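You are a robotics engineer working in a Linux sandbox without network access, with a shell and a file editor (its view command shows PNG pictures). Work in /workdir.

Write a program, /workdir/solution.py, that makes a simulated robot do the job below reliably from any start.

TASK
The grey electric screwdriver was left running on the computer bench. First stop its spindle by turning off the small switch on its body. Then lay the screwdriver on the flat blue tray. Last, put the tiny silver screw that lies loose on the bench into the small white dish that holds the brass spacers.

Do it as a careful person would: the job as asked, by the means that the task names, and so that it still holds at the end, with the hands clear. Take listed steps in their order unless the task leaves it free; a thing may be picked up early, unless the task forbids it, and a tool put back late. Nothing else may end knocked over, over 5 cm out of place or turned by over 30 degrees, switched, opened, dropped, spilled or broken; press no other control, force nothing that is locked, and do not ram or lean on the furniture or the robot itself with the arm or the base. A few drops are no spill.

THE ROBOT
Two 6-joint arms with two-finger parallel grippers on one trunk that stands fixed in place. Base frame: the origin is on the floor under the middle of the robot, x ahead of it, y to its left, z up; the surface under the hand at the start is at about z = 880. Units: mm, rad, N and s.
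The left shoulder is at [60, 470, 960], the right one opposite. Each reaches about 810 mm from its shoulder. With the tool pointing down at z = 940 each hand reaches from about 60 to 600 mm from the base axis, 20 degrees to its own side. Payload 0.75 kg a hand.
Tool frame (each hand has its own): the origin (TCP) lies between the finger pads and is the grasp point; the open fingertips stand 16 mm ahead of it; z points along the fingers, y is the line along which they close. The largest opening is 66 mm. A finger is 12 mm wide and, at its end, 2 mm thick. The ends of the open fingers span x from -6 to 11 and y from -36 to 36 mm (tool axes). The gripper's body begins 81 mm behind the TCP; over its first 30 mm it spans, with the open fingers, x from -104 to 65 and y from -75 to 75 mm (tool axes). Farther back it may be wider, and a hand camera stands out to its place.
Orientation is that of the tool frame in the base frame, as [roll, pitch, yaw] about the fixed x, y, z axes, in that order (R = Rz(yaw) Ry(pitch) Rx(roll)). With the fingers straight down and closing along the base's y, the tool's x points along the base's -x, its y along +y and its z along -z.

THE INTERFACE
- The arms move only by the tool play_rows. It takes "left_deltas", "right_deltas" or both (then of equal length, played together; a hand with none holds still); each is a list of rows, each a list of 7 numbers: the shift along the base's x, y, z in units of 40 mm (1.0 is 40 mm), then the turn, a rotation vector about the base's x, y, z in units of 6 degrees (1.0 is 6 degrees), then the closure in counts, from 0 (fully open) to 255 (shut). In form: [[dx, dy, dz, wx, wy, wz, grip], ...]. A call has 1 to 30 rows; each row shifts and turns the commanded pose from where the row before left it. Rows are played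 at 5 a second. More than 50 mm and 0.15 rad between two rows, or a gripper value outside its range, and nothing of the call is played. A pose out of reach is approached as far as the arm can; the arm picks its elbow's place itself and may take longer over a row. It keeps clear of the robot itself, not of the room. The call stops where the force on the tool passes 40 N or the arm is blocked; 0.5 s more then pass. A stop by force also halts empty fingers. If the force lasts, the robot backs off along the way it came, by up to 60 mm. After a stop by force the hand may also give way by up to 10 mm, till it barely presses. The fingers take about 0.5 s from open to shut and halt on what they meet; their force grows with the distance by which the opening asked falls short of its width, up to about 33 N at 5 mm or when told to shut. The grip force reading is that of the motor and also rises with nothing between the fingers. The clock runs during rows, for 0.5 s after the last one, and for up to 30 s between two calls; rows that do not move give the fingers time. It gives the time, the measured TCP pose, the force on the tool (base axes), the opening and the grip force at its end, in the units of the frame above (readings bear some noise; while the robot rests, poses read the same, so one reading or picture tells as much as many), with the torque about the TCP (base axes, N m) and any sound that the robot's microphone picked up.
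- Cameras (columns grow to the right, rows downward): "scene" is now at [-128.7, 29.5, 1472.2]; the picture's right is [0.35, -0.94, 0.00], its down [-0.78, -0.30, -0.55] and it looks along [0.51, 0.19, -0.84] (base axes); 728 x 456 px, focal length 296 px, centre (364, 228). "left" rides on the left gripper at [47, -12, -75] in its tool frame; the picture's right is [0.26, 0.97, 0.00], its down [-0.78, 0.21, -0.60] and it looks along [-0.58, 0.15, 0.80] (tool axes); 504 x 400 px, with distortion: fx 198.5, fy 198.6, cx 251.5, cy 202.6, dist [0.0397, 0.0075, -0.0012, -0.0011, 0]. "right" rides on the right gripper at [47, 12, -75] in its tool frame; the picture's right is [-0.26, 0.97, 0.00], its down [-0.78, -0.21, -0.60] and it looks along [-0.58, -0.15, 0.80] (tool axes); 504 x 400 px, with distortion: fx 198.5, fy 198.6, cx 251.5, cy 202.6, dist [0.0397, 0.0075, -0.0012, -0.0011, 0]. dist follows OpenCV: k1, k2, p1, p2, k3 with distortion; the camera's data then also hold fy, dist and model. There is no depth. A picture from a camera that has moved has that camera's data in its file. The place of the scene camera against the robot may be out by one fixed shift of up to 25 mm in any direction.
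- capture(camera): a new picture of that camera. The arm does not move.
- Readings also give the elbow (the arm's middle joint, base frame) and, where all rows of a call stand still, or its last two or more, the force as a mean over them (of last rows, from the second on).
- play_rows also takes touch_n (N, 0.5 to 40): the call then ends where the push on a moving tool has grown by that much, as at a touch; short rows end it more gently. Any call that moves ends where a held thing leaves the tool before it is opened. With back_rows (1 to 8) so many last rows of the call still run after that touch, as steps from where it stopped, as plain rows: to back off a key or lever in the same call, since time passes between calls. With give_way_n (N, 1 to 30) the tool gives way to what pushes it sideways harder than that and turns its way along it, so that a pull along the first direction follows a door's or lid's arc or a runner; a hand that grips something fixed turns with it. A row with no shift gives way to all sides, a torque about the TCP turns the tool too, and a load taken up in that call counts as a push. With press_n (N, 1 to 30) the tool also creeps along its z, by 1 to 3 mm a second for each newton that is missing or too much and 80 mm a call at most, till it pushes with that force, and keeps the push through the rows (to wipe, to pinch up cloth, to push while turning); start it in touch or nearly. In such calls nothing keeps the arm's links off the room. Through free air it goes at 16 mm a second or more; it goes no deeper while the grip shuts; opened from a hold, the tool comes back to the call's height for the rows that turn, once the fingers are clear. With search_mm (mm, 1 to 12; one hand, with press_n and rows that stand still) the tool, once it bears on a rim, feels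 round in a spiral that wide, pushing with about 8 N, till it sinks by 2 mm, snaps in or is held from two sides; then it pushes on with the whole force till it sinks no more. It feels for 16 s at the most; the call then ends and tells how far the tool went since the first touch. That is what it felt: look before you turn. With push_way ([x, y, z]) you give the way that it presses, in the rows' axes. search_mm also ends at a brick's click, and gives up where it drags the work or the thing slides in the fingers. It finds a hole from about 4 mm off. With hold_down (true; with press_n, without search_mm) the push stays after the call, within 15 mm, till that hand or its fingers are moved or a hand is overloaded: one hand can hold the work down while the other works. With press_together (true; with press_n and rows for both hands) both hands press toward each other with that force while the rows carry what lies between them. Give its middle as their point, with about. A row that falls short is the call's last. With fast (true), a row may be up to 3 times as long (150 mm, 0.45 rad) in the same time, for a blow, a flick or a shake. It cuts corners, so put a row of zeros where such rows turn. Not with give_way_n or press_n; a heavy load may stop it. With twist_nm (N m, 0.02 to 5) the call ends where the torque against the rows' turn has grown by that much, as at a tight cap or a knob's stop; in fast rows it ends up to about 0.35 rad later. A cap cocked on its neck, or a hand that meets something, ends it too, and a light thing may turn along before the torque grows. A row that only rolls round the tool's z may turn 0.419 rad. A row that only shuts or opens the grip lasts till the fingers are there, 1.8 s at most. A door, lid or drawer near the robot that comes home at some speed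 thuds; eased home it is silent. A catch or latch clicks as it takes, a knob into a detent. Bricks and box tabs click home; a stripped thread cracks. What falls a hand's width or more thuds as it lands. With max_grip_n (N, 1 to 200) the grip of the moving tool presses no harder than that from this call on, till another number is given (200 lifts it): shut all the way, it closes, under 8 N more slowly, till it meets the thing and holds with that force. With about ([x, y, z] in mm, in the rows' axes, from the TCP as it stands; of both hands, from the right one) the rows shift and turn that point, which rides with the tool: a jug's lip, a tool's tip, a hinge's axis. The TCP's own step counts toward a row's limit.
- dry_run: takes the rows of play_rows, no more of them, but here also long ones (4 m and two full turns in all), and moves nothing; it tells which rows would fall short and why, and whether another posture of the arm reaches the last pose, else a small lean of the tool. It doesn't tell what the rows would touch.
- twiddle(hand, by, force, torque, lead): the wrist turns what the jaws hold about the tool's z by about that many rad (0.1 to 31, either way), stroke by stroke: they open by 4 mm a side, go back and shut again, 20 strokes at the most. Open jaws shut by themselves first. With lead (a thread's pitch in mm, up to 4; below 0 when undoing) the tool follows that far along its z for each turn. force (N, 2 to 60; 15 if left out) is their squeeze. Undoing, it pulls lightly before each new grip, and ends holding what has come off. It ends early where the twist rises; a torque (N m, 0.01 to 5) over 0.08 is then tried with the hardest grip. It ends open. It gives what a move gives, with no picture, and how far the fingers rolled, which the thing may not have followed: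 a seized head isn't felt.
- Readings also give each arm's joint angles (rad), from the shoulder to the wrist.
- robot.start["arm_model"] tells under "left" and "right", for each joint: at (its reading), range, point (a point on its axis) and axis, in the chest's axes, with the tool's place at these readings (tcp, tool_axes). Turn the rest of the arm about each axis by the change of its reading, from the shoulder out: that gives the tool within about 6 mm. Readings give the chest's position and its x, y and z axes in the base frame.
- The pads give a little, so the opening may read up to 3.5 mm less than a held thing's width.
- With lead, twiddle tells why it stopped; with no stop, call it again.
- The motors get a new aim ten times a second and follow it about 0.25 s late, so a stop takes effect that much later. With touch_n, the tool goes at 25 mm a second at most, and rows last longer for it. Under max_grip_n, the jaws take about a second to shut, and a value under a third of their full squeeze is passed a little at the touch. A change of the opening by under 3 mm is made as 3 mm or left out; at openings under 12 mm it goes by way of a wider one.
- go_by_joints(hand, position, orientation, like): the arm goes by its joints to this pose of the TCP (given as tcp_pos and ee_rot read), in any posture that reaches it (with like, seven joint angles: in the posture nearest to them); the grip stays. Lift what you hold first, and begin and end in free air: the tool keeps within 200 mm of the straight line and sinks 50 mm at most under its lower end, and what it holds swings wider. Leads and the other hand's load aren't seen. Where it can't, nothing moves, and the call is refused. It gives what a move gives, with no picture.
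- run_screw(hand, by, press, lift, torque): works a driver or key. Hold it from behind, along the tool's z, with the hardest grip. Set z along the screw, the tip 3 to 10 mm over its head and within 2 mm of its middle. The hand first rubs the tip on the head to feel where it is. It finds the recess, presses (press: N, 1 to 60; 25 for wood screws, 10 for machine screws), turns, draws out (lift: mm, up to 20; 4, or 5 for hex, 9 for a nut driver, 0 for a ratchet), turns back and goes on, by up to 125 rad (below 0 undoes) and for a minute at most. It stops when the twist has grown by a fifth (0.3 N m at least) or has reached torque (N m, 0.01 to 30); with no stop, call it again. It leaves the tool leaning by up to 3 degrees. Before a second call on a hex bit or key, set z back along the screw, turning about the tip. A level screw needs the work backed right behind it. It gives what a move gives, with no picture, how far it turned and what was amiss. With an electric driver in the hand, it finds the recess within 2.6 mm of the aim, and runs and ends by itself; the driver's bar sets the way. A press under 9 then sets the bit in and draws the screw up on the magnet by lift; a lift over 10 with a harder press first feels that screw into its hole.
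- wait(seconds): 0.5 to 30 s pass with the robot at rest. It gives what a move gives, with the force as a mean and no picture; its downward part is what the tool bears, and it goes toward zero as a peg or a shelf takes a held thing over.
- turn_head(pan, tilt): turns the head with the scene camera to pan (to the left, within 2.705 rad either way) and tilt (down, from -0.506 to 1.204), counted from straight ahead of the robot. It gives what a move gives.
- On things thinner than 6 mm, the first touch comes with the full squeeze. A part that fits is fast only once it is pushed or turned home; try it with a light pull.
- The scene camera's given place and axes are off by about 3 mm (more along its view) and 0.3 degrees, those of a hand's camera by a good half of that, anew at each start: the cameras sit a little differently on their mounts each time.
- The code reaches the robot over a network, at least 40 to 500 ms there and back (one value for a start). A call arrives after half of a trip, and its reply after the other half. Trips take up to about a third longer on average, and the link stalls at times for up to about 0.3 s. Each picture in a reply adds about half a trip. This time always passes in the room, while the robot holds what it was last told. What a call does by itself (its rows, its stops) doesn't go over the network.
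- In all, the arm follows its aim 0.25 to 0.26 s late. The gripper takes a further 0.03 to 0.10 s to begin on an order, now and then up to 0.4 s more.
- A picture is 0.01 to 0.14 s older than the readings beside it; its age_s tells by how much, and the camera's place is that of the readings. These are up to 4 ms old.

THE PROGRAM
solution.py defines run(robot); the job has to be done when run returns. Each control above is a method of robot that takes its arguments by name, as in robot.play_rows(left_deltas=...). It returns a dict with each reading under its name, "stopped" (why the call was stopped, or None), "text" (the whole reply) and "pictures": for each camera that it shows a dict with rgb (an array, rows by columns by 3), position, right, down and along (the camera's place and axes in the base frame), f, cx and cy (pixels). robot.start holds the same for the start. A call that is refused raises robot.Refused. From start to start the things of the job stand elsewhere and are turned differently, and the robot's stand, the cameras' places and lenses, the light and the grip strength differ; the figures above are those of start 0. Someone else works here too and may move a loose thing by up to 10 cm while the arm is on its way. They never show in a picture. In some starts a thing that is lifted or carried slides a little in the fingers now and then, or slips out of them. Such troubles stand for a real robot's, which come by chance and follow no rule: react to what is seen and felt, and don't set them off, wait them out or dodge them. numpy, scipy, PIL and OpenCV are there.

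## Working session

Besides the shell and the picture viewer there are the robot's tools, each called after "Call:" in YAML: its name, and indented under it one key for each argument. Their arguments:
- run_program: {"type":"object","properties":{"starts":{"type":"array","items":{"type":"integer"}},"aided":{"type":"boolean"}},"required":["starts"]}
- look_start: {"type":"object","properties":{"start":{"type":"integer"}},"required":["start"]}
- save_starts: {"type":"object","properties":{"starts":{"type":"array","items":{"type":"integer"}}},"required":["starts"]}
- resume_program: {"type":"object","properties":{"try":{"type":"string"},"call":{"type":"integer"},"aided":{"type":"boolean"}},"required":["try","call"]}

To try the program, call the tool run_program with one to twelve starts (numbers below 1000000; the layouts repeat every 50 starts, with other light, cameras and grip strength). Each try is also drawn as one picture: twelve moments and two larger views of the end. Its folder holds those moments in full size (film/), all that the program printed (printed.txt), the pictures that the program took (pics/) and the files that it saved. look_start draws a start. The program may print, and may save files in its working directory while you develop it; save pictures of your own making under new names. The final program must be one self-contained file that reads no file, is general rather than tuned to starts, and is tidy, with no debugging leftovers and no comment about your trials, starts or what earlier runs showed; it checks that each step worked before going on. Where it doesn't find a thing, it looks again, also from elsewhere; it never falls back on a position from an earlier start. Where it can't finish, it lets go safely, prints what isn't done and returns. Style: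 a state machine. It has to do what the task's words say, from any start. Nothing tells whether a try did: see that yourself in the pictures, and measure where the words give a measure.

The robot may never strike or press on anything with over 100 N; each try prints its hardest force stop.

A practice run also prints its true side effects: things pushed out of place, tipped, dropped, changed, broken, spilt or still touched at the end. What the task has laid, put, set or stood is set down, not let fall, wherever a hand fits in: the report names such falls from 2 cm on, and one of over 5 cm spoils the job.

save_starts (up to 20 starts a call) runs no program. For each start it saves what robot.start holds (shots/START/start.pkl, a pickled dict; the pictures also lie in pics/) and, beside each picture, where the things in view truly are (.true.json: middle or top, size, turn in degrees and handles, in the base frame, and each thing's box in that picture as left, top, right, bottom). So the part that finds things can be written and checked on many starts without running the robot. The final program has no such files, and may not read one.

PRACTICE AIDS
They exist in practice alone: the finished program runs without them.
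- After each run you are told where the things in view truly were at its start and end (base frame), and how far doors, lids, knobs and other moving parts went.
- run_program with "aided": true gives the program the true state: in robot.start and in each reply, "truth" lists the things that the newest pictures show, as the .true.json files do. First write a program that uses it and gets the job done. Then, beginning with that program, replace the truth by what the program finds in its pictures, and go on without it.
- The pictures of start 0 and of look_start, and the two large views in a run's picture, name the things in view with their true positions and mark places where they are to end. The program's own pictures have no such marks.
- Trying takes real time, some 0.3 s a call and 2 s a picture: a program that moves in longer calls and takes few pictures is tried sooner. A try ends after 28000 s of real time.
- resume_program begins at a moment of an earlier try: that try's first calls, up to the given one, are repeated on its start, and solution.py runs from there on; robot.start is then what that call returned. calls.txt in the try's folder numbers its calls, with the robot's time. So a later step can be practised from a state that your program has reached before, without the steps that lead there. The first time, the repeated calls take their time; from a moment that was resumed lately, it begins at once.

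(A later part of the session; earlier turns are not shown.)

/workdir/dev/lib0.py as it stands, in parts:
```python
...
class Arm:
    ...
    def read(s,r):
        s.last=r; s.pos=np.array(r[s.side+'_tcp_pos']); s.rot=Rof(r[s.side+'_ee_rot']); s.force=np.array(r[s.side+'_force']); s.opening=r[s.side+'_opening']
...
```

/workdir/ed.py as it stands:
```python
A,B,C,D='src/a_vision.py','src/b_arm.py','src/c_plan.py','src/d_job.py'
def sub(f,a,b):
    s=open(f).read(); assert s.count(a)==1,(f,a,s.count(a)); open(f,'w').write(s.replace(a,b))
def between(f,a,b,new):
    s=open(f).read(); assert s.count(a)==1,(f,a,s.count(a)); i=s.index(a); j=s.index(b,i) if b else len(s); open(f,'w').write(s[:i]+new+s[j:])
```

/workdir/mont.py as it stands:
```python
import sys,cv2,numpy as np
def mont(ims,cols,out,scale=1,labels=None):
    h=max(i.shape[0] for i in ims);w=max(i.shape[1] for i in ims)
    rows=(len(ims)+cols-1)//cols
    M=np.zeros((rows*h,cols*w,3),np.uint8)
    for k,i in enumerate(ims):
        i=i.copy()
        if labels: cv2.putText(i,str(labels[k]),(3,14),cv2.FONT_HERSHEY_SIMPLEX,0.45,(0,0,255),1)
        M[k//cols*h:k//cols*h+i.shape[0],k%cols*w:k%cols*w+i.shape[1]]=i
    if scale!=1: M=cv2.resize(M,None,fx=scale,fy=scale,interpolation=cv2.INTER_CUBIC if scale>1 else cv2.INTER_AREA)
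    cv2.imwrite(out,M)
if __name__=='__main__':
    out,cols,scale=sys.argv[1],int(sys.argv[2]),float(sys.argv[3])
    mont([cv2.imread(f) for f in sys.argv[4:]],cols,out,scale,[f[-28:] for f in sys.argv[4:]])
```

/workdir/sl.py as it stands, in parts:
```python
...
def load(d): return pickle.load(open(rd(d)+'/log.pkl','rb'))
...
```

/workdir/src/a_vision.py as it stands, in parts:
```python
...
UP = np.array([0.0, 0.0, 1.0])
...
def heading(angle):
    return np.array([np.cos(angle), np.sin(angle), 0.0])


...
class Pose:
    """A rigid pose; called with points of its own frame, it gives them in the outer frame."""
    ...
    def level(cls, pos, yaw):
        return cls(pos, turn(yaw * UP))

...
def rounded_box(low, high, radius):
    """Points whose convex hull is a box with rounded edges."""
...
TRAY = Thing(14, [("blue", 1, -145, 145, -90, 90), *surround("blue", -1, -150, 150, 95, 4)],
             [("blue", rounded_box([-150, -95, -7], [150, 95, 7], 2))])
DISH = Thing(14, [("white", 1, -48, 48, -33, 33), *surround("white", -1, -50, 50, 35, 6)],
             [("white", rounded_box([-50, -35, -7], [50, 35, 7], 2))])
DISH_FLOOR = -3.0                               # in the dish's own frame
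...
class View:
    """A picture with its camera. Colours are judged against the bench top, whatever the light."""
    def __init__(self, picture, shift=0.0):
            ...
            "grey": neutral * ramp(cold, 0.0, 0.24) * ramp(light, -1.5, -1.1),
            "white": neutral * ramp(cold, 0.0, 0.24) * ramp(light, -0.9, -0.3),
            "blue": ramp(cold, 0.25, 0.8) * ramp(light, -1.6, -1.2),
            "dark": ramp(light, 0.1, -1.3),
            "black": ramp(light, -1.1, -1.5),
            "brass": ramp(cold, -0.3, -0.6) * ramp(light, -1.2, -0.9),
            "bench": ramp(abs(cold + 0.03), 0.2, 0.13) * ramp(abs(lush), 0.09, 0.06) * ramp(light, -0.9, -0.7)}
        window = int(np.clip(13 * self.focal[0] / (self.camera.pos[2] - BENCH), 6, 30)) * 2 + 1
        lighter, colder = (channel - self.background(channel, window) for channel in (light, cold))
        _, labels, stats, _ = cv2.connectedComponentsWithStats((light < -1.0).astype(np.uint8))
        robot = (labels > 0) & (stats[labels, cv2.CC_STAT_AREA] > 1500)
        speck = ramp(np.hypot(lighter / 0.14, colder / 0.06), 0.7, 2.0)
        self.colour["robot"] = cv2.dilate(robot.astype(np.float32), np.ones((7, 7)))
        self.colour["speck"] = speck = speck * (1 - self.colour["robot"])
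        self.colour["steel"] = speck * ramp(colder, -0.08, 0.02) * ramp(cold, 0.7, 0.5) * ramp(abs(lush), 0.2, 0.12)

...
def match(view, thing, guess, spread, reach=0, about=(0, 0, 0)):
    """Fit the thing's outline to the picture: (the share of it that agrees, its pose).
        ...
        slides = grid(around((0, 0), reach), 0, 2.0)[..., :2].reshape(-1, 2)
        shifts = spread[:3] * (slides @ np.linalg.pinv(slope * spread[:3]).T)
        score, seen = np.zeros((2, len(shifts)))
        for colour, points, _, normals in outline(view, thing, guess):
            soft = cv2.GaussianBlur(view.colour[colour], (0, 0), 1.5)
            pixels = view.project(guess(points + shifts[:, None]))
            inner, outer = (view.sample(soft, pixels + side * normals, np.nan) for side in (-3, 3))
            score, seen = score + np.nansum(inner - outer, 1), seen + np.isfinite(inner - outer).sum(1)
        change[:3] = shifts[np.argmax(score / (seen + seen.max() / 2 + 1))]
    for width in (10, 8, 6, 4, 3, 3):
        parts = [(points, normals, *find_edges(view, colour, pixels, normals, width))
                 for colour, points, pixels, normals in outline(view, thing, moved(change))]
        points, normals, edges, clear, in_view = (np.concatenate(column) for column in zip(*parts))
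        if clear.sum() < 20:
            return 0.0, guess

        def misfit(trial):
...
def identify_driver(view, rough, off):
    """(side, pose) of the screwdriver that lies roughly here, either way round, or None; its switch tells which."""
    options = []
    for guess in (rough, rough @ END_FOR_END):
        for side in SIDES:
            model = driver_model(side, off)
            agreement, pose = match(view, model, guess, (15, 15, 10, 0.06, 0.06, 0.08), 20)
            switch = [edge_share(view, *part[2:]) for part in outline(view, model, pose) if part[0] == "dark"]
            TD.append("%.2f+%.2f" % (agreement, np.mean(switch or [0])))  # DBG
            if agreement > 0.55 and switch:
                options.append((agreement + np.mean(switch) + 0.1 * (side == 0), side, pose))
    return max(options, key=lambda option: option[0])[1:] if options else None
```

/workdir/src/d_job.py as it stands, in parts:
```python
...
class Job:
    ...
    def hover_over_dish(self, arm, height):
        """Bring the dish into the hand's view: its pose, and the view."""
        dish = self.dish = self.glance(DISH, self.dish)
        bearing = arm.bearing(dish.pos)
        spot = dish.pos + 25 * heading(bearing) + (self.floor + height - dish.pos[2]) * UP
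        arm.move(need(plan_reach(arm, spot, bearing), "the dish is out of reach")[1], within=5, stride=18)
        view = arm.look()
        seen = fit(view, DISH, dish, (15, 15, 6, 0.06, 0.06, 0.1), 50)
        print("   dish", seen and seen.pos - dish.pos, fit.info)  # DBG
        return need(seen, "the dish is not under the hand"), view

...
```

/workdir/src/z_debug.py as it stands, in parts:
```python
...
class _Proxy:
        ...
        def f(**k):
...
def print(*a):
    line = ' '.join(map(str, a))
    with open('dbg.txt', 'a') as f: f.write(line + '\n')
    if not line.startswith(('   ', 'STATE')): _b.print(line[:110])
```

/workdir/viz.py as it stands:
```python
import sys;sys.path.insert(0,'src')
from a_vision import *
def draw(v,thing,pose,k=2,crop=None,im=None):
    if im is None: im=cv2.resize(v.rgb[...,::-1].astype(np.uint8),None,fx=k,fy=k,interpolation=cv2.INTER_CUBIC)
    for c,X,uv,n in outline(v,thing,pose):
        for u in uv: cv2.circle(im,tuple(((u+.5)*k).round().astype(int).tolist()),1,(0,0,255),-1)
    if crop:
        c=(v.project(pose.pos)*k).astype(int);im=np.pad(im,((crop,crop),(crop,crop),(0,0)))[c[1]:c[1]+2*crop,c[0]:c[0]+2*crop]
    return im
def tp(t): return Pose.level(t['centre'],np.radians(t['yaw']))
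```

```bash
cd /workdir && echo "--- 22" && sed -n '/STATE take_screw/,$p' runs/021_start22/dbg.txt | cut -c1-170; echo "--- 17"; cut -c1-200 runs/021_start17/dbg.txt | sed -n '1,/STATE seek_screw/p'
```

```text
--- 22
STATE take_screw 183.6
   see 0.8 [-18.2   4.3] -4
   see 0.82 [-1.6 -3.1] -2
   gap 0.0 [4. 0. 0.] 24
   see 0.72 [-0.7 -2.2] 1
   there 0.8487394957983193
   down 5.2/8 3.7/7 2.1/7 1.4/16 1.3/19 [0.3 0.5 1.5] 5.8
   pinch 6.7 880.7
   see 0.4 [ 7.5 -2.4] -164
STATE place_screw 210.9
   dish [17.1  2.8 -1.6] 0.62
   drop -6.8 [-24. -14.  -3.]
Trouble: the dish has moved
STATE recover 218.7
STATE place_screw 220.7
   dish None 0.57
Trouble: the dish is not under the hand
STATE recover 222.9
STATE place_screw 224.1
   dish None 0.6
Trouble: the dish is not under the hand
STATE recover 225.9
STATE place_screw 227.1
   dish [9.5 3.4 1.4] 0.84
   drop -6.6 [ 12. -10.  -3.]
   down 5.4/7 3.2/7 0.9/7 0.5/14 0.4/16 [ 1.5 -0.5  0.3] 6.3
STATE check_dish 256.7
   dish [10.6  5.5  2. ] 0.93
   steel 139.75
STATE survey 261.9
Done: the screwdriver is off and on the tray, the screw is in the dish.
calls 265 pics 42 clock 266.8
--- 17
STATE survey 0.0
STATE take_driver 7.0
   pick left 9.3 (-0.0, array([-0., -0.])) 0.3
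   identify 0.0 0.97+1.00 0.87+0.00 0.90+0.94 0.77+0.28 0.86+0.10 0.85+0.00
   unmoved True 0.67
   fit [-1.6  1.7  0.6] 2 0.87
   fit [-2.5  2.7  2.3] 2 0.88
   grip 26.7 [-21.1   0.   12.8] [20.4 -3.3  0. ] 879
STATE go_on_with_driver 53.9
   held [ 0.5  2.4 -0.7] [ 0.  -1.3 -0.5] 0.78 lean 0.54
STATE show_switch 53.9
   show 1.8 [420. 180. 933.] 60
   held [-1.4 -1.1 -1.7] [1.  0.5 0.5] 0.66 lean 0.53
STATE flip_switch 77.8
   air 0.77 (array([ 9.4, -6.8,  8.9]), array([ 1.3,  0.2, -3. ]))
   air 0.79 (array([-0.6,  0.9,  0.2]), array([ 1.2, -1.5,  0.6]))
   air 0.7 (array([-0.2, -0.4,  1.4]), array([-0.7, -3.1,  0.6]))
   heard click call 77
   sweep -0,-0/2 -1,-0/2 3,1/0 7,-1/-3 10,-2/1 10,-2/1 11,-2/5 11,-2/6 12,-2/7 21,1/6 25.5
   held [-0.2  0.   0.4] [0.1 0.1 0.1] 0.69 lean -0.45
STATE go_on_with_driver 114.1
   held [ 0.1 -0.   0.4] [ 0.1  0.5 -0.1] 0.67 lean -0.46
STATE lay_driver 114.1
STATE pass_driver 114.1
   pass 3.8 [300. 108. 893.] 60
   down 2.5/5 1.8/5 1.0/9 0.2/12 0.1/15 [ 0.5 -0.6  0.1] 3.8
STATE survey 149.2
STATE take_driver 155.3
   pick right 2.5 (-0.0, array([-0.4, -0. ])) 0.0
   identify 0.0 0.97+0.97 0.81+0.11 0.80+0.00 0.72+0.09 0.81+0.00 0.81+0.04
   unmoved True 0.61
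   fit [ 2.5 -1.8  2.2] 2 0.8
   fit [ 0.6 -0.8  0.7] 2 0.73
   grip 25.3 [-19.7   0.2   8. ] [16.1  1.   0. ] 883
STATE go_on_with_driver 186.3
Trouble: the screwdriver slipped out
STATE recover 186.3
   stopped stopped in row 1 (right hand): the held thing left the tool; the commanded pose is now the call 139
Trouble: the left arm stopped: stopped in row 1 (right hand): the held thing left the tool; the commanded pose is now the measured one
STATE recover 187.7
STATE survey 190.3
STATE take_driver 197.0
   pick right 2.8 (-0.0, array([-0.4, -0. ])) 0.15
   identify 0.0 0.94+1.00 0.82+0.24 0.81+0.06 0.74+0.08 0.82+0.00 0.82+0.25
   unmoved True 0.85
   fit [ 1.6 -2.4  2.6] 4 0.9
   fit [ 1.1 -1.2  0.8] 4 0.82
   grip 25.5 [-18.8   0.8   9.9] [15.9  0.9  0. ] 886
STATE go_on_with_driver 234.1
   held [0.6 1.8 3.9] [-0.1 -0.7 -0.8] 0.77 lean -0.67
STATE lay_driver 234.1
   lay 0.9 [ 452.9 -237.1  897. ] -1 0
   held [-1.2 -0.7  0.1] [-0.  -0.3  0.1] 0.78 lean -0.49
   tray [-1.1 -4.7 -2.1] 0.77
   down 4.2/5 3.3/6 2.8/8 1.9/8 1.6/13 [1.5 0.4 1.6] 2.6
STATE survey 274.1
STATE seek_screw 279.6
```

```bash
cd /workdir && echo "--- 6"; cut -c1-170 runs/021_start6/dbg.txt | grep -n -B8 -A14 "Trouble"; cat sl.py sf.py
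```

```text
--- 6
6-   fit [ 0.5  4.9 -0.9] 4 0.95
7-   fit [ 1.   2.  -0.5] 5 0.87
8-   grip 25.7 [-19.3  -1.2   7.3] [  4.7 -19.4   0. ] 882
9-STATE go_on_with_driver 36.7
10-   held [3.  0.8 2.3] [ 2.4 -0.4  0.4] 0.64 lean 0.42
11-STATE show_switch 36.7
12-   show 1.5 [420. 164. 933.] 65
13-   stopped stopped in row 1 (left hand): the held thing left the tool; the commanded pose is now the  call 37
14:Trouble: the left arm stopped: stopped in row 1 (left hand): the held thing left the tool; the commanded pose is now the measured one
15-STATE recover 38.4
16-STATE survey 40.2
17-STATE take_driver 46.4
18-   pick left 0.4 (-0.0, array([ 0.3, -0. ])) 0.0
19-   identify 0.0 0.92+1.00 0.87+0.23 0.85+0.00 0.77+0.18 0.85+0.00 0.87+0.16
20-   unmoved True 0.85
21-   fit [1.8 4.1 0.2] 3 0.91
22-   fit [ 0.7  2.  -0.8] 4 0.84
23-   grip 25.7 [-21.2  -0.6   6.4] [  4.7 -19.3   0. ] 881
24-STATE go_on_with_driver 74.7
25-   held [1.9 2.1 0.8] [ 0.   0.3 -0.3] 0.6 lean 0.54
26-STATE show_switch 74.7
27-   show 2.2 [420. 180. 933.] 65
28-   held [-0.1 -0.6  0.7] [0.1 0.8 0.3] 0.65 lean 0.58
import pickle,sys,glob,cv2
from mont import mont
def rd(d): return sorted(glob.glob(f'runs/{d}') or glob.glob(f'runs/{d}*'))[-1] if not d.startswith('s') else sorted(glob.glob(f'runs/*_start{d[1:]}'))[-1]
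def load(d): return pickle.load(open(rd(d)+'/log.pkl','rb'))
if __name__=='__main__':
    d,sel,cols,sc=sys.argv[1],sys.argv[2],int(sys.argv[3]),float(sys.argv[4]);ims=[];lab=[]
    for dd in d.split(','):
      for i,e in enumerate(load(dd)):
        if sel=='all' or (sel=='hand' and e['side']!='scene') or str(i) in sel.split(',') or any(t in e['tag'] for t in sel.split(',') if not t.isdigit()):
            ims.append(e['pic']['rgb'][:,:,::-1]);lab.append(f"{dd} {i} {e['tag']} n{e['n']}")
    mont(ims,cols,'v/a.png',sc,lab)
# show logged fits: python3 sf.py run:idx,idx run:idx ... 
from viz import *
from sl import load
from mont import mont
def parts(e,f):
    v=View(e['pic'],f['cam']-np.array(e['pic']['position']));return v,Thing(*f['thing'])
def show(v,th,pose,k=1):
    im=cv2.resize(v.rgb[...,::-1].astype(np.uint8),None,fx=k,fy=k)
    for c,X,uv,n in outline(v,th,pose):
        ed,cl,iv=find_edges(v,c,uv,n,3)
        for u,q,a,b in zip(uv,ed,cl,iv):
            cv2.circle(im,tuple(((u+.5)*k).astype(int).tolist()),1,(255,0,0) if not b else (0,200,0) if a and np.linalg.norm(u-q)<1.2 else (0,0,255),-1)
    return im
if __name__=='__main__':
    ims=[];lab=[]
    for a in sys.argv[1:]:
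        d,sel=a.split(':');L=load(d)
        for i in map(int,sel.split(',')):
            e=L[i];f=e['fits'][-1];v,th=parts(e,f)
            ims.append(show(v,th,Pose(*(f['last'] or f['guess']))));lab.append(f"{d} {i} {f['info']}")
            ims.append(cv2.cvtColor((v.colour[th.patches[0][0]]*255).astype(np.uint8),cv2.COLOR_GRAY2BGR));lab.append('')
    mont(ims,4,'v/a.png',.9,lab)
```

```bash
cd /workdir && python3 - <<'E'
from sl import load
for i,e in enumerate(load('021_start22')):
    if i>26: print(i,e['tag'],e['side'],[f['info'] for f in e['fits']])
E
```

```text
27 take_screw/run left []
28 glance/hover_over_dish scene [0.95, 0.95]
29 hover_over_dish/place_screw left [0.62]
30 place_screw/run left [0.49]
31 glance/hover_over_dish scene [0.84, 0.81]
32 hover_over_dish/place_screw left [0.57]
33 glance/hover_over_dish scene [0.89, 0.89]
34 hover_over_dish/place_screw left [0.6]
35 glance/hover_over_dish scene [0.91, 0.86]
36 hover_over_dish/place_screw left [0.84]
37 place_screw/run left [0.75]
38 place_screw/run left [0.77]
39 glance/hover_over_dish scene [0.94, 0.94]
40 hover_over_dish/check_dish left [0.93]
41 survey/run scene [0.99, 0.95, 0.93]
```

```bash
cd /workdir && python3 sf.py 021_start22:29,30,32,34,36,37
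```

```text
(no output)
```

View /workdir/v/a.png

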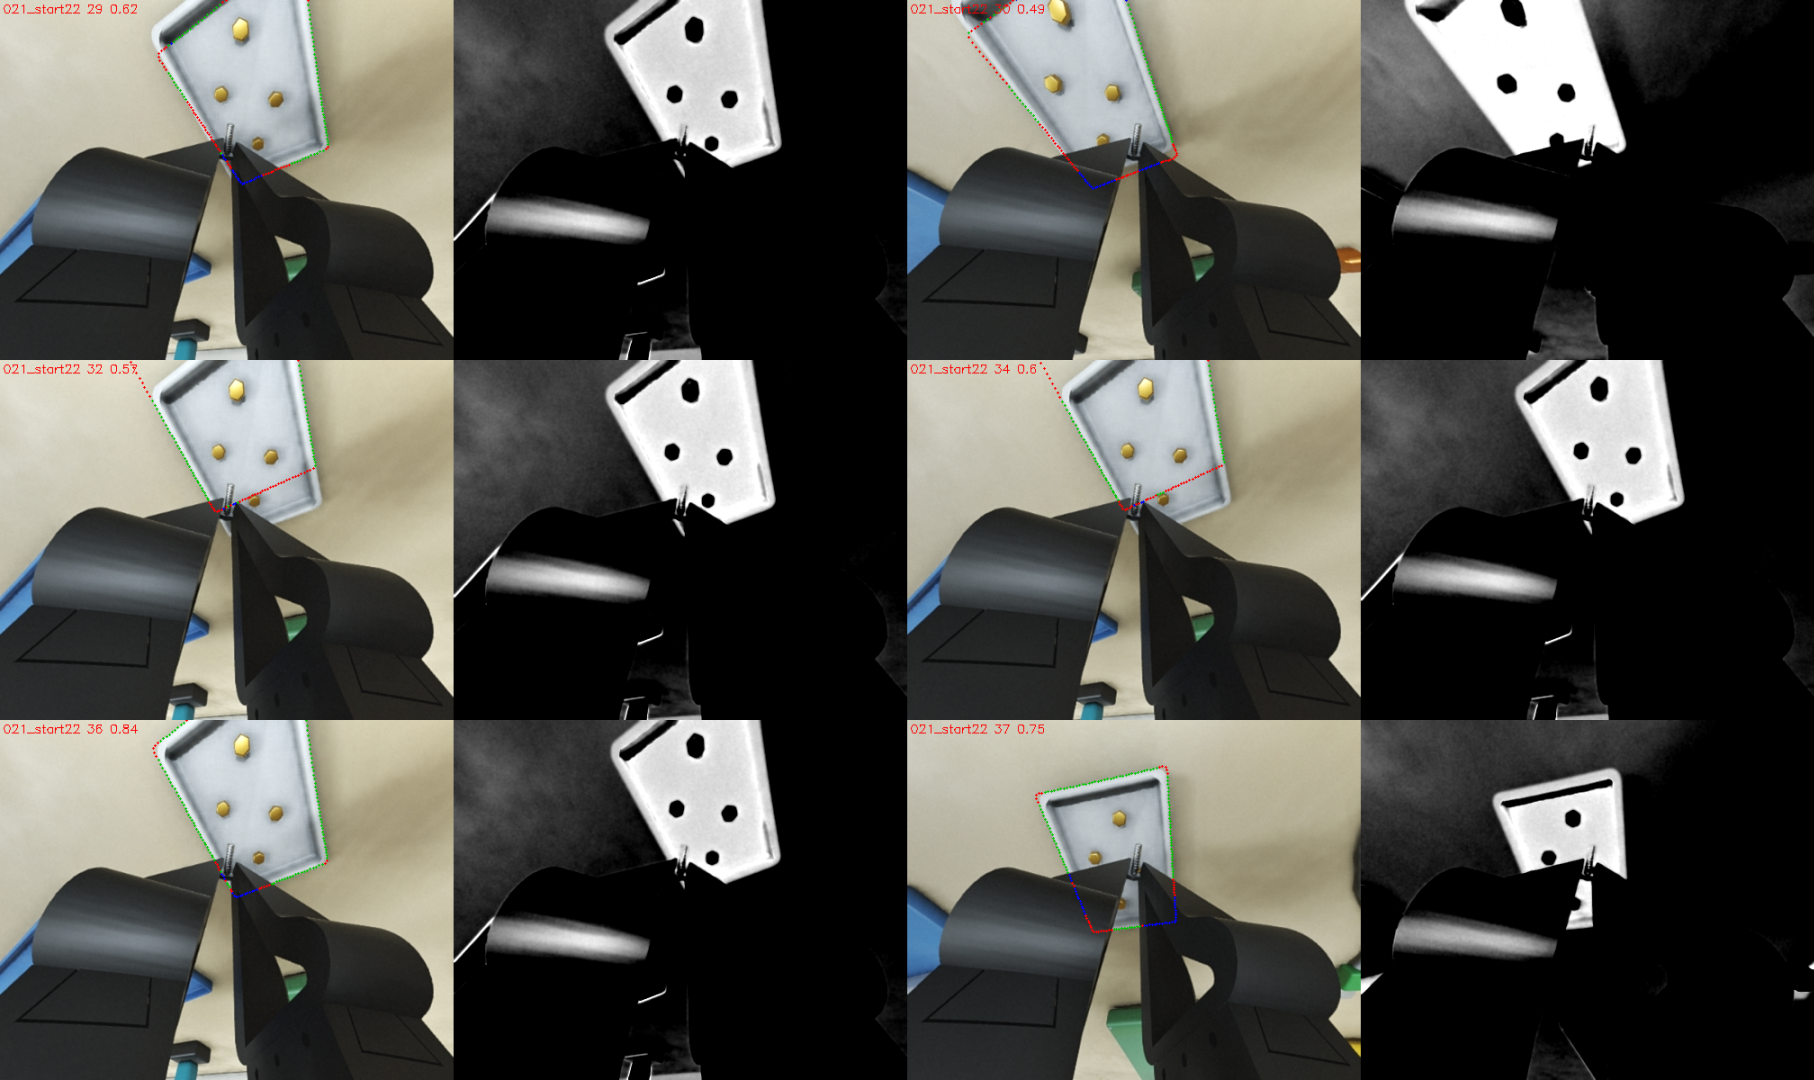

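```bash
cd /workdir && cat viz.py | head -20; nproc; cat > t_fit.py <<'E'
# robustness of the hand-camera fits of dish / tray to a wrong guess
import sys,glob,pickle,numpy as np
from multiprocessing import Pool
import cv2; cv2.setNumThreads(1)
G={}; exec(open(sys.argv[2] if len(sys.argv)>2 else 'src/a_vision.py').read().replace('TD.append','str'),G); globals().update(G)
which=sys.argv[1]
def job(d):
    out=[]; rng=np.random.default_rng(1)
    for i,e in enumerate(pickle.load(open(d+'/log.pkl','rb'))):
        for f in e.get('fits',[]):
            if e['side']=='scene' or f['reach']<40 or f['thing'][1][0][0]!=which: continue
            v=View(e['pic'],f['cam']-np.array(e['pic']['position'])); th=DISH if which=='white' else TRAY
            g=Pose(*f['guess']); first=match(v,th,g,f['spread'],f['reach'])
            res=[first]+[match(v,th,g@Pose.level([*rng.uniform(-12,12,2),rng.uniform(-4,4)],rng.uniform(-.06,.06)),f['spread'],f['reach']) for _ in range(10)]
            best=max(res,key=lambda r:r[0])
            err=np.array([np.linalg.norm(r[1].pos-best[1].pos) for r in res]); ag=np.array([r[0] for r in res])
            out.append((d[5:],i,round(first[0],2),round(best[0],2),int((ag<=.6).sum()),int(((ag>.6)&(err>6)).sum()),np.round(err[ag>.6].max(initial=0),1)))
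    return out
if __name__=='__main__':
    with Pool(8) as p: R=sum(p.map(job,sorted(glob.glob('runs/019*')+glob.glob('runs/02*'))),[])
    for r in R:
        if r[4] or r[5]: print(r)
    print(len(R),'views; lost',sum(r[4] for r in R),'wrong',sum(r[5] for r in R),'mean best',np.mean([r[3] for r in R]).round(3))
E
time python3 t_fit.py white; time python3 t_fit.py blue
```

```text
import sys;sys.path.insert(0,'src')
from a_vision import *
def draw(v,thing,pose,k=2,crop=None,im=None):
    if im is None: im=cv2.resize(v.rgb[...,::-1].astype(np.uint8),None,fx=k,fy=k,interpolation=cv2.INTER_CUBIC)
    for c,X,uv,n in outline(v,thing,pose):
        for u in uv: cv2.circle(im,tuple(((u+.5)*k).round().astype(int).tolist()),1,(0,0,255),-1)
    if crop:
        c=(v.project(pose.pos)*k).astype(int);im=np.pad(im,((crop,crop),(crop,crop),(0,0)))[c[1]:c[1]+2*crop,c[0]:c[0]+2*crop]
    return im
def tp(t): return Pose.level(t['centre'],np.radians(t['yaw']))
2
('019_start1', 29, np.float64(0.73), np.float64(0.74), 0, 2, np.float64(19.0))
('019_start2', 28, np.float64(0.81), np.float64(0.81), 1, 0, np.float64(0.0))
('020_start16', 35, np.float64(0.92), np.float64(0.92), 1, 0, np.float64(0.0))
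('020_start18', 30, np.float64(0.79), np.float64(0.79), 5, 0, np.float64(0.0))
('020_start18', 34, np.float64(0.94), np.float64(0.94), 1, 0, np.float64(0.0))
('020_start2', 32, np.float64(0.81), np.float64(0.81), 0, 5, np.float64(9.2))
('021_start17', 35, np.float64(0.78), np.float64(0.79), 0, 2, np.float64(29.7))
('021_start20', 29, np.float64(0.95), np.float64(0.95), 1, 0, np.float64(0.0))
('021_start21', 29, np.float64(0.82), np.float64(0.82), 0, 1, np.float64(8.7))
('021_start22', 29, np.float64(0.62), np.float64(0.82), 0, 6, np.float64(8.0))
('021_start22', 32, np.float64(0.57), np.float64(0.84), 4, 3, np.float64(8.5))
('021_start22', 34, np.float64(0.6), np.float64(0.84), 1, 2, np.float64(8.5))
('021_start22', 36, np.float64(0.84), np.float64(0.84), 0, 6, np.float64(8.5))
('021_start22', 40, np.float64(0.93), np.float64(0.93), 0, 2, np.float64(9.3))
('021_start26', 29, np.float64(0.87), np.float64(0.87), 0, 1, np.float64(8.4))
('021_start6', 35, np.float64(0.78), np.float64(0.78), 0, 1, np.float64(7.3))
41 views; lost 14 wrong 31 mean best 0.878
('019_start0', 8, np.float64(0.97), np.float64(0.97), 0, 4, np.float64(11.1))
('019_start11', 14, np.float64(0.93), np.float64(0.93), 0, 1, np.float64(11.2))
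('020_start0', 23, np.float64(0.89), np.float64(0.89), 0, 5, np.float64(10.2))
('020_start2', 23, np.float64(0.76), np.float64(0.86), 3, 0, np.float64(5.1))
('021_start22', 20, np.float64(0.95), np.float64(0.97), 0, 1, np.float64(7.6))
('021_start23', 13, np.float64(0.92), np.float64(0.93), 0, 3, np.float64(9.3))
('021_start26', 20, np.float64(0.95), np.float64(0.97), 0, 6, np.float64(42.0))
('021_start6', 26, np.float64(0.98), np.float64(0.98), 0, 1, np.float64(39.0))
23 views; lost 3 wrong 21 mean best 0.887
real	0m14.031s
user	0m20.894s
sys	0m5.067s

real	0m15.026s
user	0m24.244s
sys	0m4.547s
```

```bash
cd /workdir && cp -r src src_021 && python3 - <<'E'
from ed import *
sub(A,'''        lighter, colder = (channel''','''        self.colour["white"] = cv2.morphologyEx(self.colour["white"], cv2.MORPH_CLOSE, np.ones((window // 6 * 2 + 1,) * 2))
        lighter, colder = (channel''')
E
python3 t_fit.py white
python3 sf.py 021_start17:35 019_start1:29 021_start26:20 021_start6:26 020_start2:23 020_start0:23 020_start18:30 020_start2:32
```

```text
('019_start1', 29, np.float64(0.73), np.float64(0.73), 0, 4, np.float64(18.9))
('019_start14', 35, np.float64(0.6), np.float64(0.77), 2, 0, np.float64(3.0))
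('020_start2', 32, np.float64(0.76), np.float64(0.81), 0, 7, np.float64(9.3))
('021_start22', 29, np.float64(0.81), np.float64(0.81), 1, 0, np.float64(0.0))
41 views; lost 3 wrong 11 mean best 0.869
```

View /workdir/v/a.png

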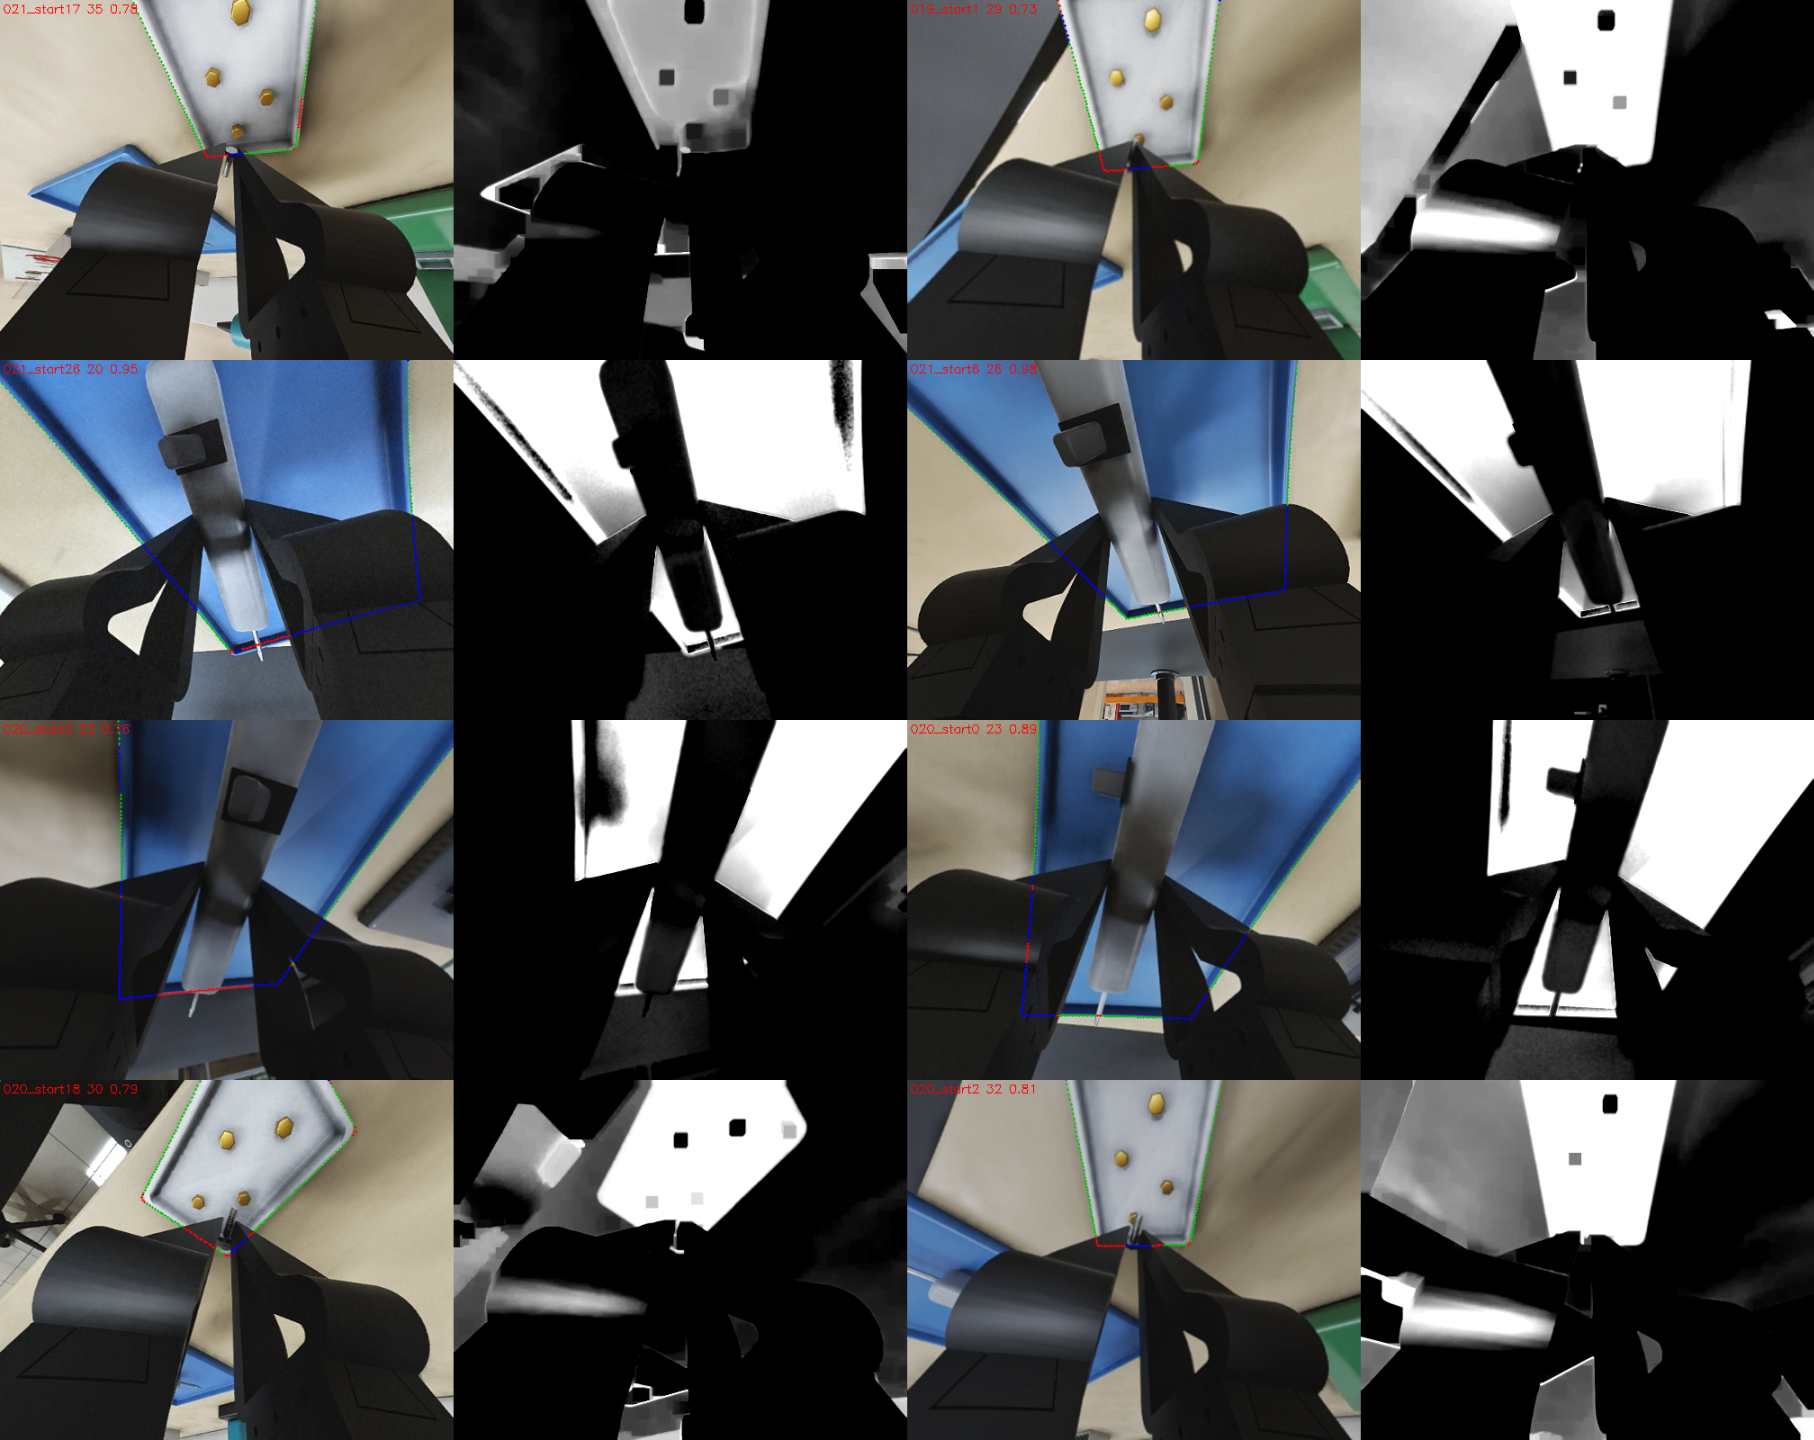

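```bash
cd /workdir && python3 - <<'E'
from ed import *
sub(A,'''        self.colour["white"] = cv2.morphologyEx(self.colour["white"], cv2.MORPH_CLOSE, np.ones((window // 6 * 2 + 1,) * 2))
''','''        for colour in ("white", "blue"):        # fill in the shade on the inner walls of the dish and the tray
            self.colour[colour] = cv2.morphologyEx(self.colour[colour], cv2.MORPH_CLOSE,
                                                   np.ones((window // 6 * 2 + 1,) * 2))
''')
sub(A,'''        change[:3] = shifts[np.argmax(score / (seen + seen.max() / 2 + 1))]''','''        change[:3] = shifts[np.argmax(score / (seen + seen.max() / 2 + 1) - 0.01 * shifts ** 2 @ stiffness[:3])]''')
sub(D,'''        spot = dish.pos + 25 * heading(bearing) + (self.floor + height - dish.pos[2]) * UP
''','''        beyond = 57 - max(abs(heading(bearing) @ dish.rot) * [50, 35, 0])        # keeps its near end in the picture
        spot = dish.pos + beyond * heading(bearing) + (self.floor + height - dish.pos[2]) * UP
''')
E
python3 t_fit.py white;python3 t_fit.py blue
cat > t_reg.py <<'E'
# regression: replay all logged matches with old and new vision
import sys,glob,pickle,numpy as np,cv2
from multiprocessing import Pool
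cv2.setNumThreads(1)
def mod(p):
    G={}; exec(open(p).read().replace('TD.append','str'),G); return G
O,N=mod(sys.argv[1]),mod('src/a_vision.py')
def job(d):
    out=[]
    for i,e in enumerate(pickle.load(open(d+'/log.pkl','rb'))):
        fs=e.get('fits',[])
        if not fs: continue
        if 'take_driver' in e['tag'] and len(fs)==6: fs=[max(fs,key=lambda f:f['info'])]
        vs=[M['View'](e['pic'],fs[0]['cam']-np.array(e['pic']['position'])) for M in (O,N)]
        for f in fs:
            r=[M['match'](v,M['Thing'](*f['thing']),M['Pose'](*f['guess']),f['spread'],f['reach'],f['about']) for M,v in zip((O,N),vs)]
            out.append((d[5:],i,e['tag'],e['side'],f['thing'][1][0][0] if f['thing'][1] else '',round(float(r[0][0]),2),round(float(r[1][0]),2),round(float(np.linalg.norm(r[0][1].pos-r[1][1].pos)),1)))
    return out
if __name__=='__main__':
    with Pool(2) as p: R=sum(p.map(job,sorted(sum([glob.glob(g) for g in sys.argv[2:]],[]))),[])
    for r in R:
        if r[7]>3 or r[6]<r[5]-.08: print(r)
    print(len(R))
E
python3 t_reg.py src_021/a_vision.py 'runs/019*' 'runs/02*'
```

```text
('019_start1', 29, np.float64(0.73), np.float64(0.73), 0, 2, np.float64(18.9))
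('019_start14', 35, np.float64(0.6), np.float64(0.77), 2, 0, np.float64(3.0))
('020_start2', 32, np.float64(0.81), np.float64(0.81), 0, 4, np.float64(9.3))
('021_start22', 29, np.float64(0.81), np.float64(0.81), 1, 0, np.float64(0.0))
('021_start22', 32, np.float64(0.82), np.float64(0.82), 1, 1, np.float64(22.3))
41 views; lost 4 wrong 7 mean best 0.869
('019_start11', 14, np.float64(0.9), np.float64(0.9), 0, 1, np.float64(8.0))
('020_start2', 23, np.float64(0.83), np.float64(0.84), 3, 0, np.float64(0.8))
('021_start15', 20, np.float64(0.86), np.float64(0.87), 1, 0, np.float64(3.7))
('021_start26', 20, np.float64(0.96), np.float64(0.96), 0, 1, np.float64(20.5))
23 views; lost 4 wrong 2 mean best 0.881
('019_start0', 6, 'look_at_held/go_on_with_driver', 'left', 'grey', 0.19, 0.14, 19.9)
('019_start11', 12, 'look_at_held/go_on_with_driver', 'left', 'grey', 0.06, 0.06, 5.7)
('019_start14', 16, 'look_at_held/go_on_with_driver', 'left', 'grey', 0.06, 0.0, 9.9)
('019_start2', 7, 'look_at_held/show_switch', 'left', 'grey', 0.07, 0.04, 19.7)
('019_start2', 9, 'look_at_held/go_on_with_driver', 'left', 'grey', 0.07, 0.03, 22.0)
('020_start2', 23, 'look_at_held/lay_driver', 'left', 'blue', 0.76, 0.83, 4.4)
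('021_start22', 29, 'hover_over_dish/place_screw', 'left', 'white', 0.62, 0.81, 8.0)
('021_start22', 32, 'hover_over_dish/place_screw', 'left', 'white', 0.57, 0.82, 27.7)
('021_start22', 34, 'hover_over_dish/place_screw', 'left', 'white', 0.6, 0.83, 28.5)
('021_start26', 20, 'look_at_held/lay_driver', 'right', 'blue', 0.95, 0.96, 7.2)
857
```

```bash
cd /workdir && python3 - <<'E'
from sl import load
import glob
for d in sorted(glob.glob('runs/019*')+glob.glob('runs/02*')):
    print(d[5:],[(i,f['info']) for i,e in enumerate(load(d[5:])) for f in e.get('fits',[]) if e['side']!='scene' and f['thing'][1] and f['thing'][1][0][0]=='white'])
E
python3 sf.py 019_start14:35,36,37 020_start2:23
```

```text
019_start0 [(25, 0.78), (26, 0.89), (27, 0.88), (29, 0.95)]
019_start1 [(29, 0.73), (30, 0.72), (31, 0.7), (33, 0.95)]
019_start11 [(32, 0.87), (33, 0.77), (34, 0.76), (36, 0.94)]
019_start14 [(35, 0.6), (36, 0.78), (37, 0.86), (39, 0.95)]
019_start2 [(28, 0.81), (29, 0.86), (30, 0.85), (32, 0.93)]
020_start0 [(32, 0.81), (33, 0.88), (34, 0.88), (36, 0.94)]
020_start16 [(35, 0.92), (36, 0.77), (37, 0.81), (39, 0.93)]
020_start18 [(30, 0.79), (31, 0.84), (32, 0.84), (34, 0.94)]
020_start2 [(32, 0.81), (33, 0.78), (34, 0.83), (36, 0.95)]
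021_start13 [(29, 0.81), (30, 0.81), (31, 0.82), (33, 0.93)]
021_start15 [(29, 0.82), (30, 0.83), (31, 0.8), (33, 0.94)]
021_start17 [(35, 0.78), (36, 0.73), (37, 0.75), (39, 0.96)]
021_start20 [(29, 0.95), (30, 0.9), (31, 0.86), (33, 0.95)]
021_start21 [(29, 0.82), (30, 0.83), (31, 0.84), (33, 0.93)]
021_start22 [(29, 0.62), (30, 0.49), (32, 0.57), (34, 0.6), (36, 0.84), (37, 0.75), (38, 0.77), (40, 0.93)]
021_start23 [(22, 0.85), (23, 0.86), (24, 0.87), (26, 0.93)]
021_start26 [(29, 0.87), (30, 0.88), (31, 0.88), (33, 0.93)]
021_start6 [(35, 0.78), (36, 0.88), (37, 0.87), (39, 0.93)]
021_start8 [(29, 0.81), (30, 0.81), (31, 0.8), (33, 0.9)]
```

View /workdir/v/a.png

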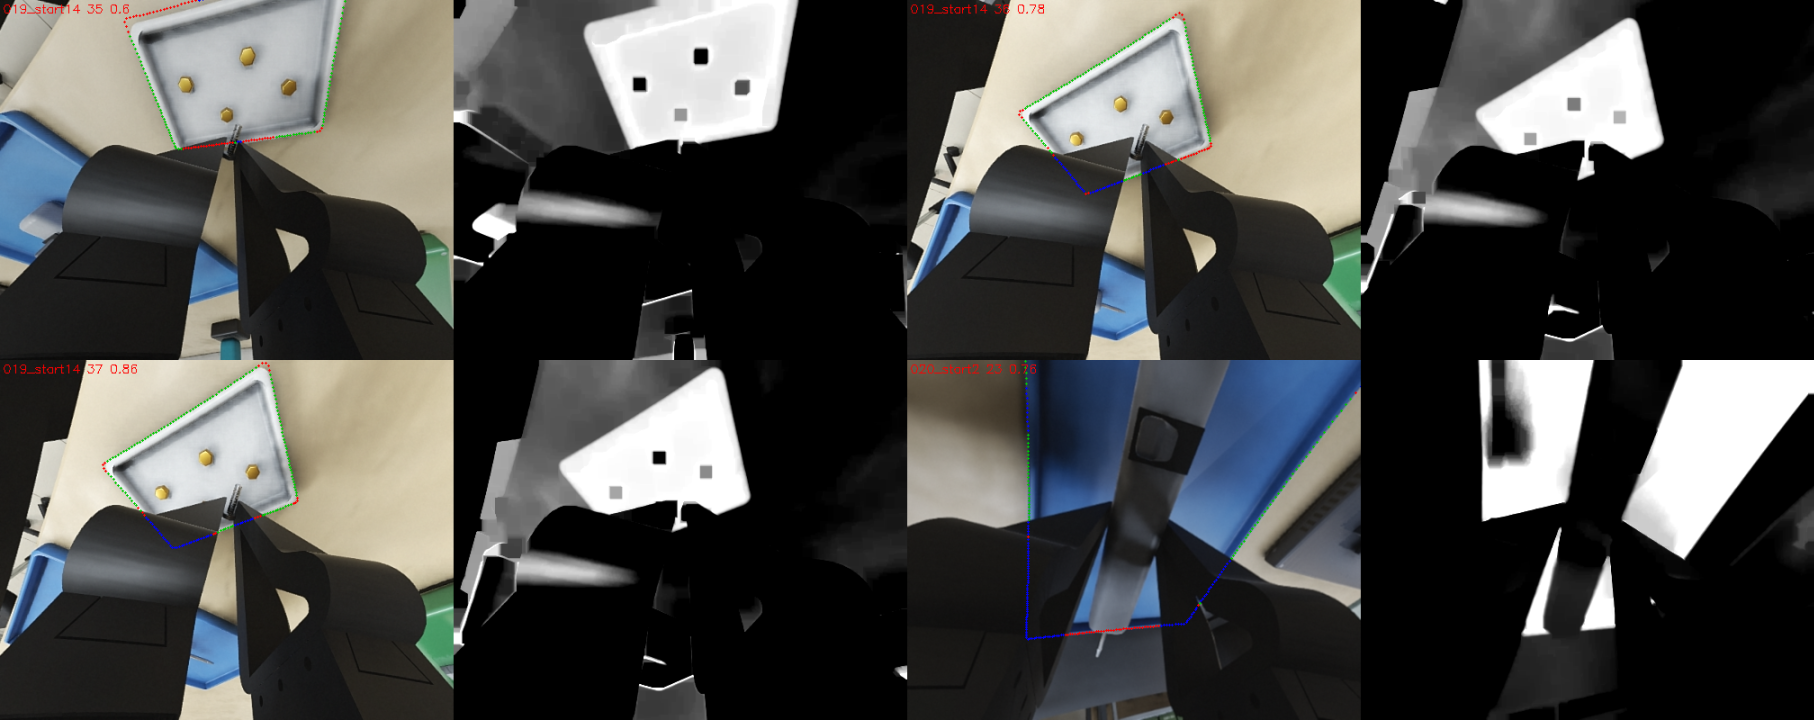

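```bash
cd /workdir && for r in 3 4; do sed "s/\[50, 35, 7\], 2)/[50, 35, 7], $r)/" src/a_vision.py > /tmp/av$r.py; python3 t_fit.py white /tmp/av$r.py | tail -1; done
cat > /tmp/p.py <<'E'
s=open('src/a_vision.py').read()
for r in (4,6):
    t=s.replace('[("white", rounded_box([-50, -35, -7], [50, 35, 7], 2))]','[("white", rounded_box([-50, -35, -21], [50, 35, 21], %d) / [1, 1, 3])]'%r); assert t!=s
    open('/tmp/aw%d.py'%r,'w').write(t)
E
python3 /tmp/p.py; for r in 4 6; do python3 t_fit.py white /tmp/aw$r.py | tail -1; done
```

```text
41 views; lost 10 wrong 4 mean best 0.873
41 views; lost 5 wrong 4 mean best 0.891
41 views; lost 1 wrong 6 mean best 0.896
41 views; lost 2 wrong 4 mean best 0.917
```

```bash
cd /workdir && for r in 7 8 10; do sed "s#rounded_box(\[-50, -35, -7\], \[50, 35, 7\], 2)#rounded_box([-50, -35, -21], [50, 35, 21], $r) / [1, 1, 3]#" src/a_vision.py > /tmp/av$r.py; python3 t_fit.py white /tmp/av$r.py | tail -1; done
```

```text
41 views; lost 2 wrong 3 mean best 0.918
41 views; lost 1 wrong 2 mean best 0.9
41 views; lost 3 wrong 1 mean best 0.851
```

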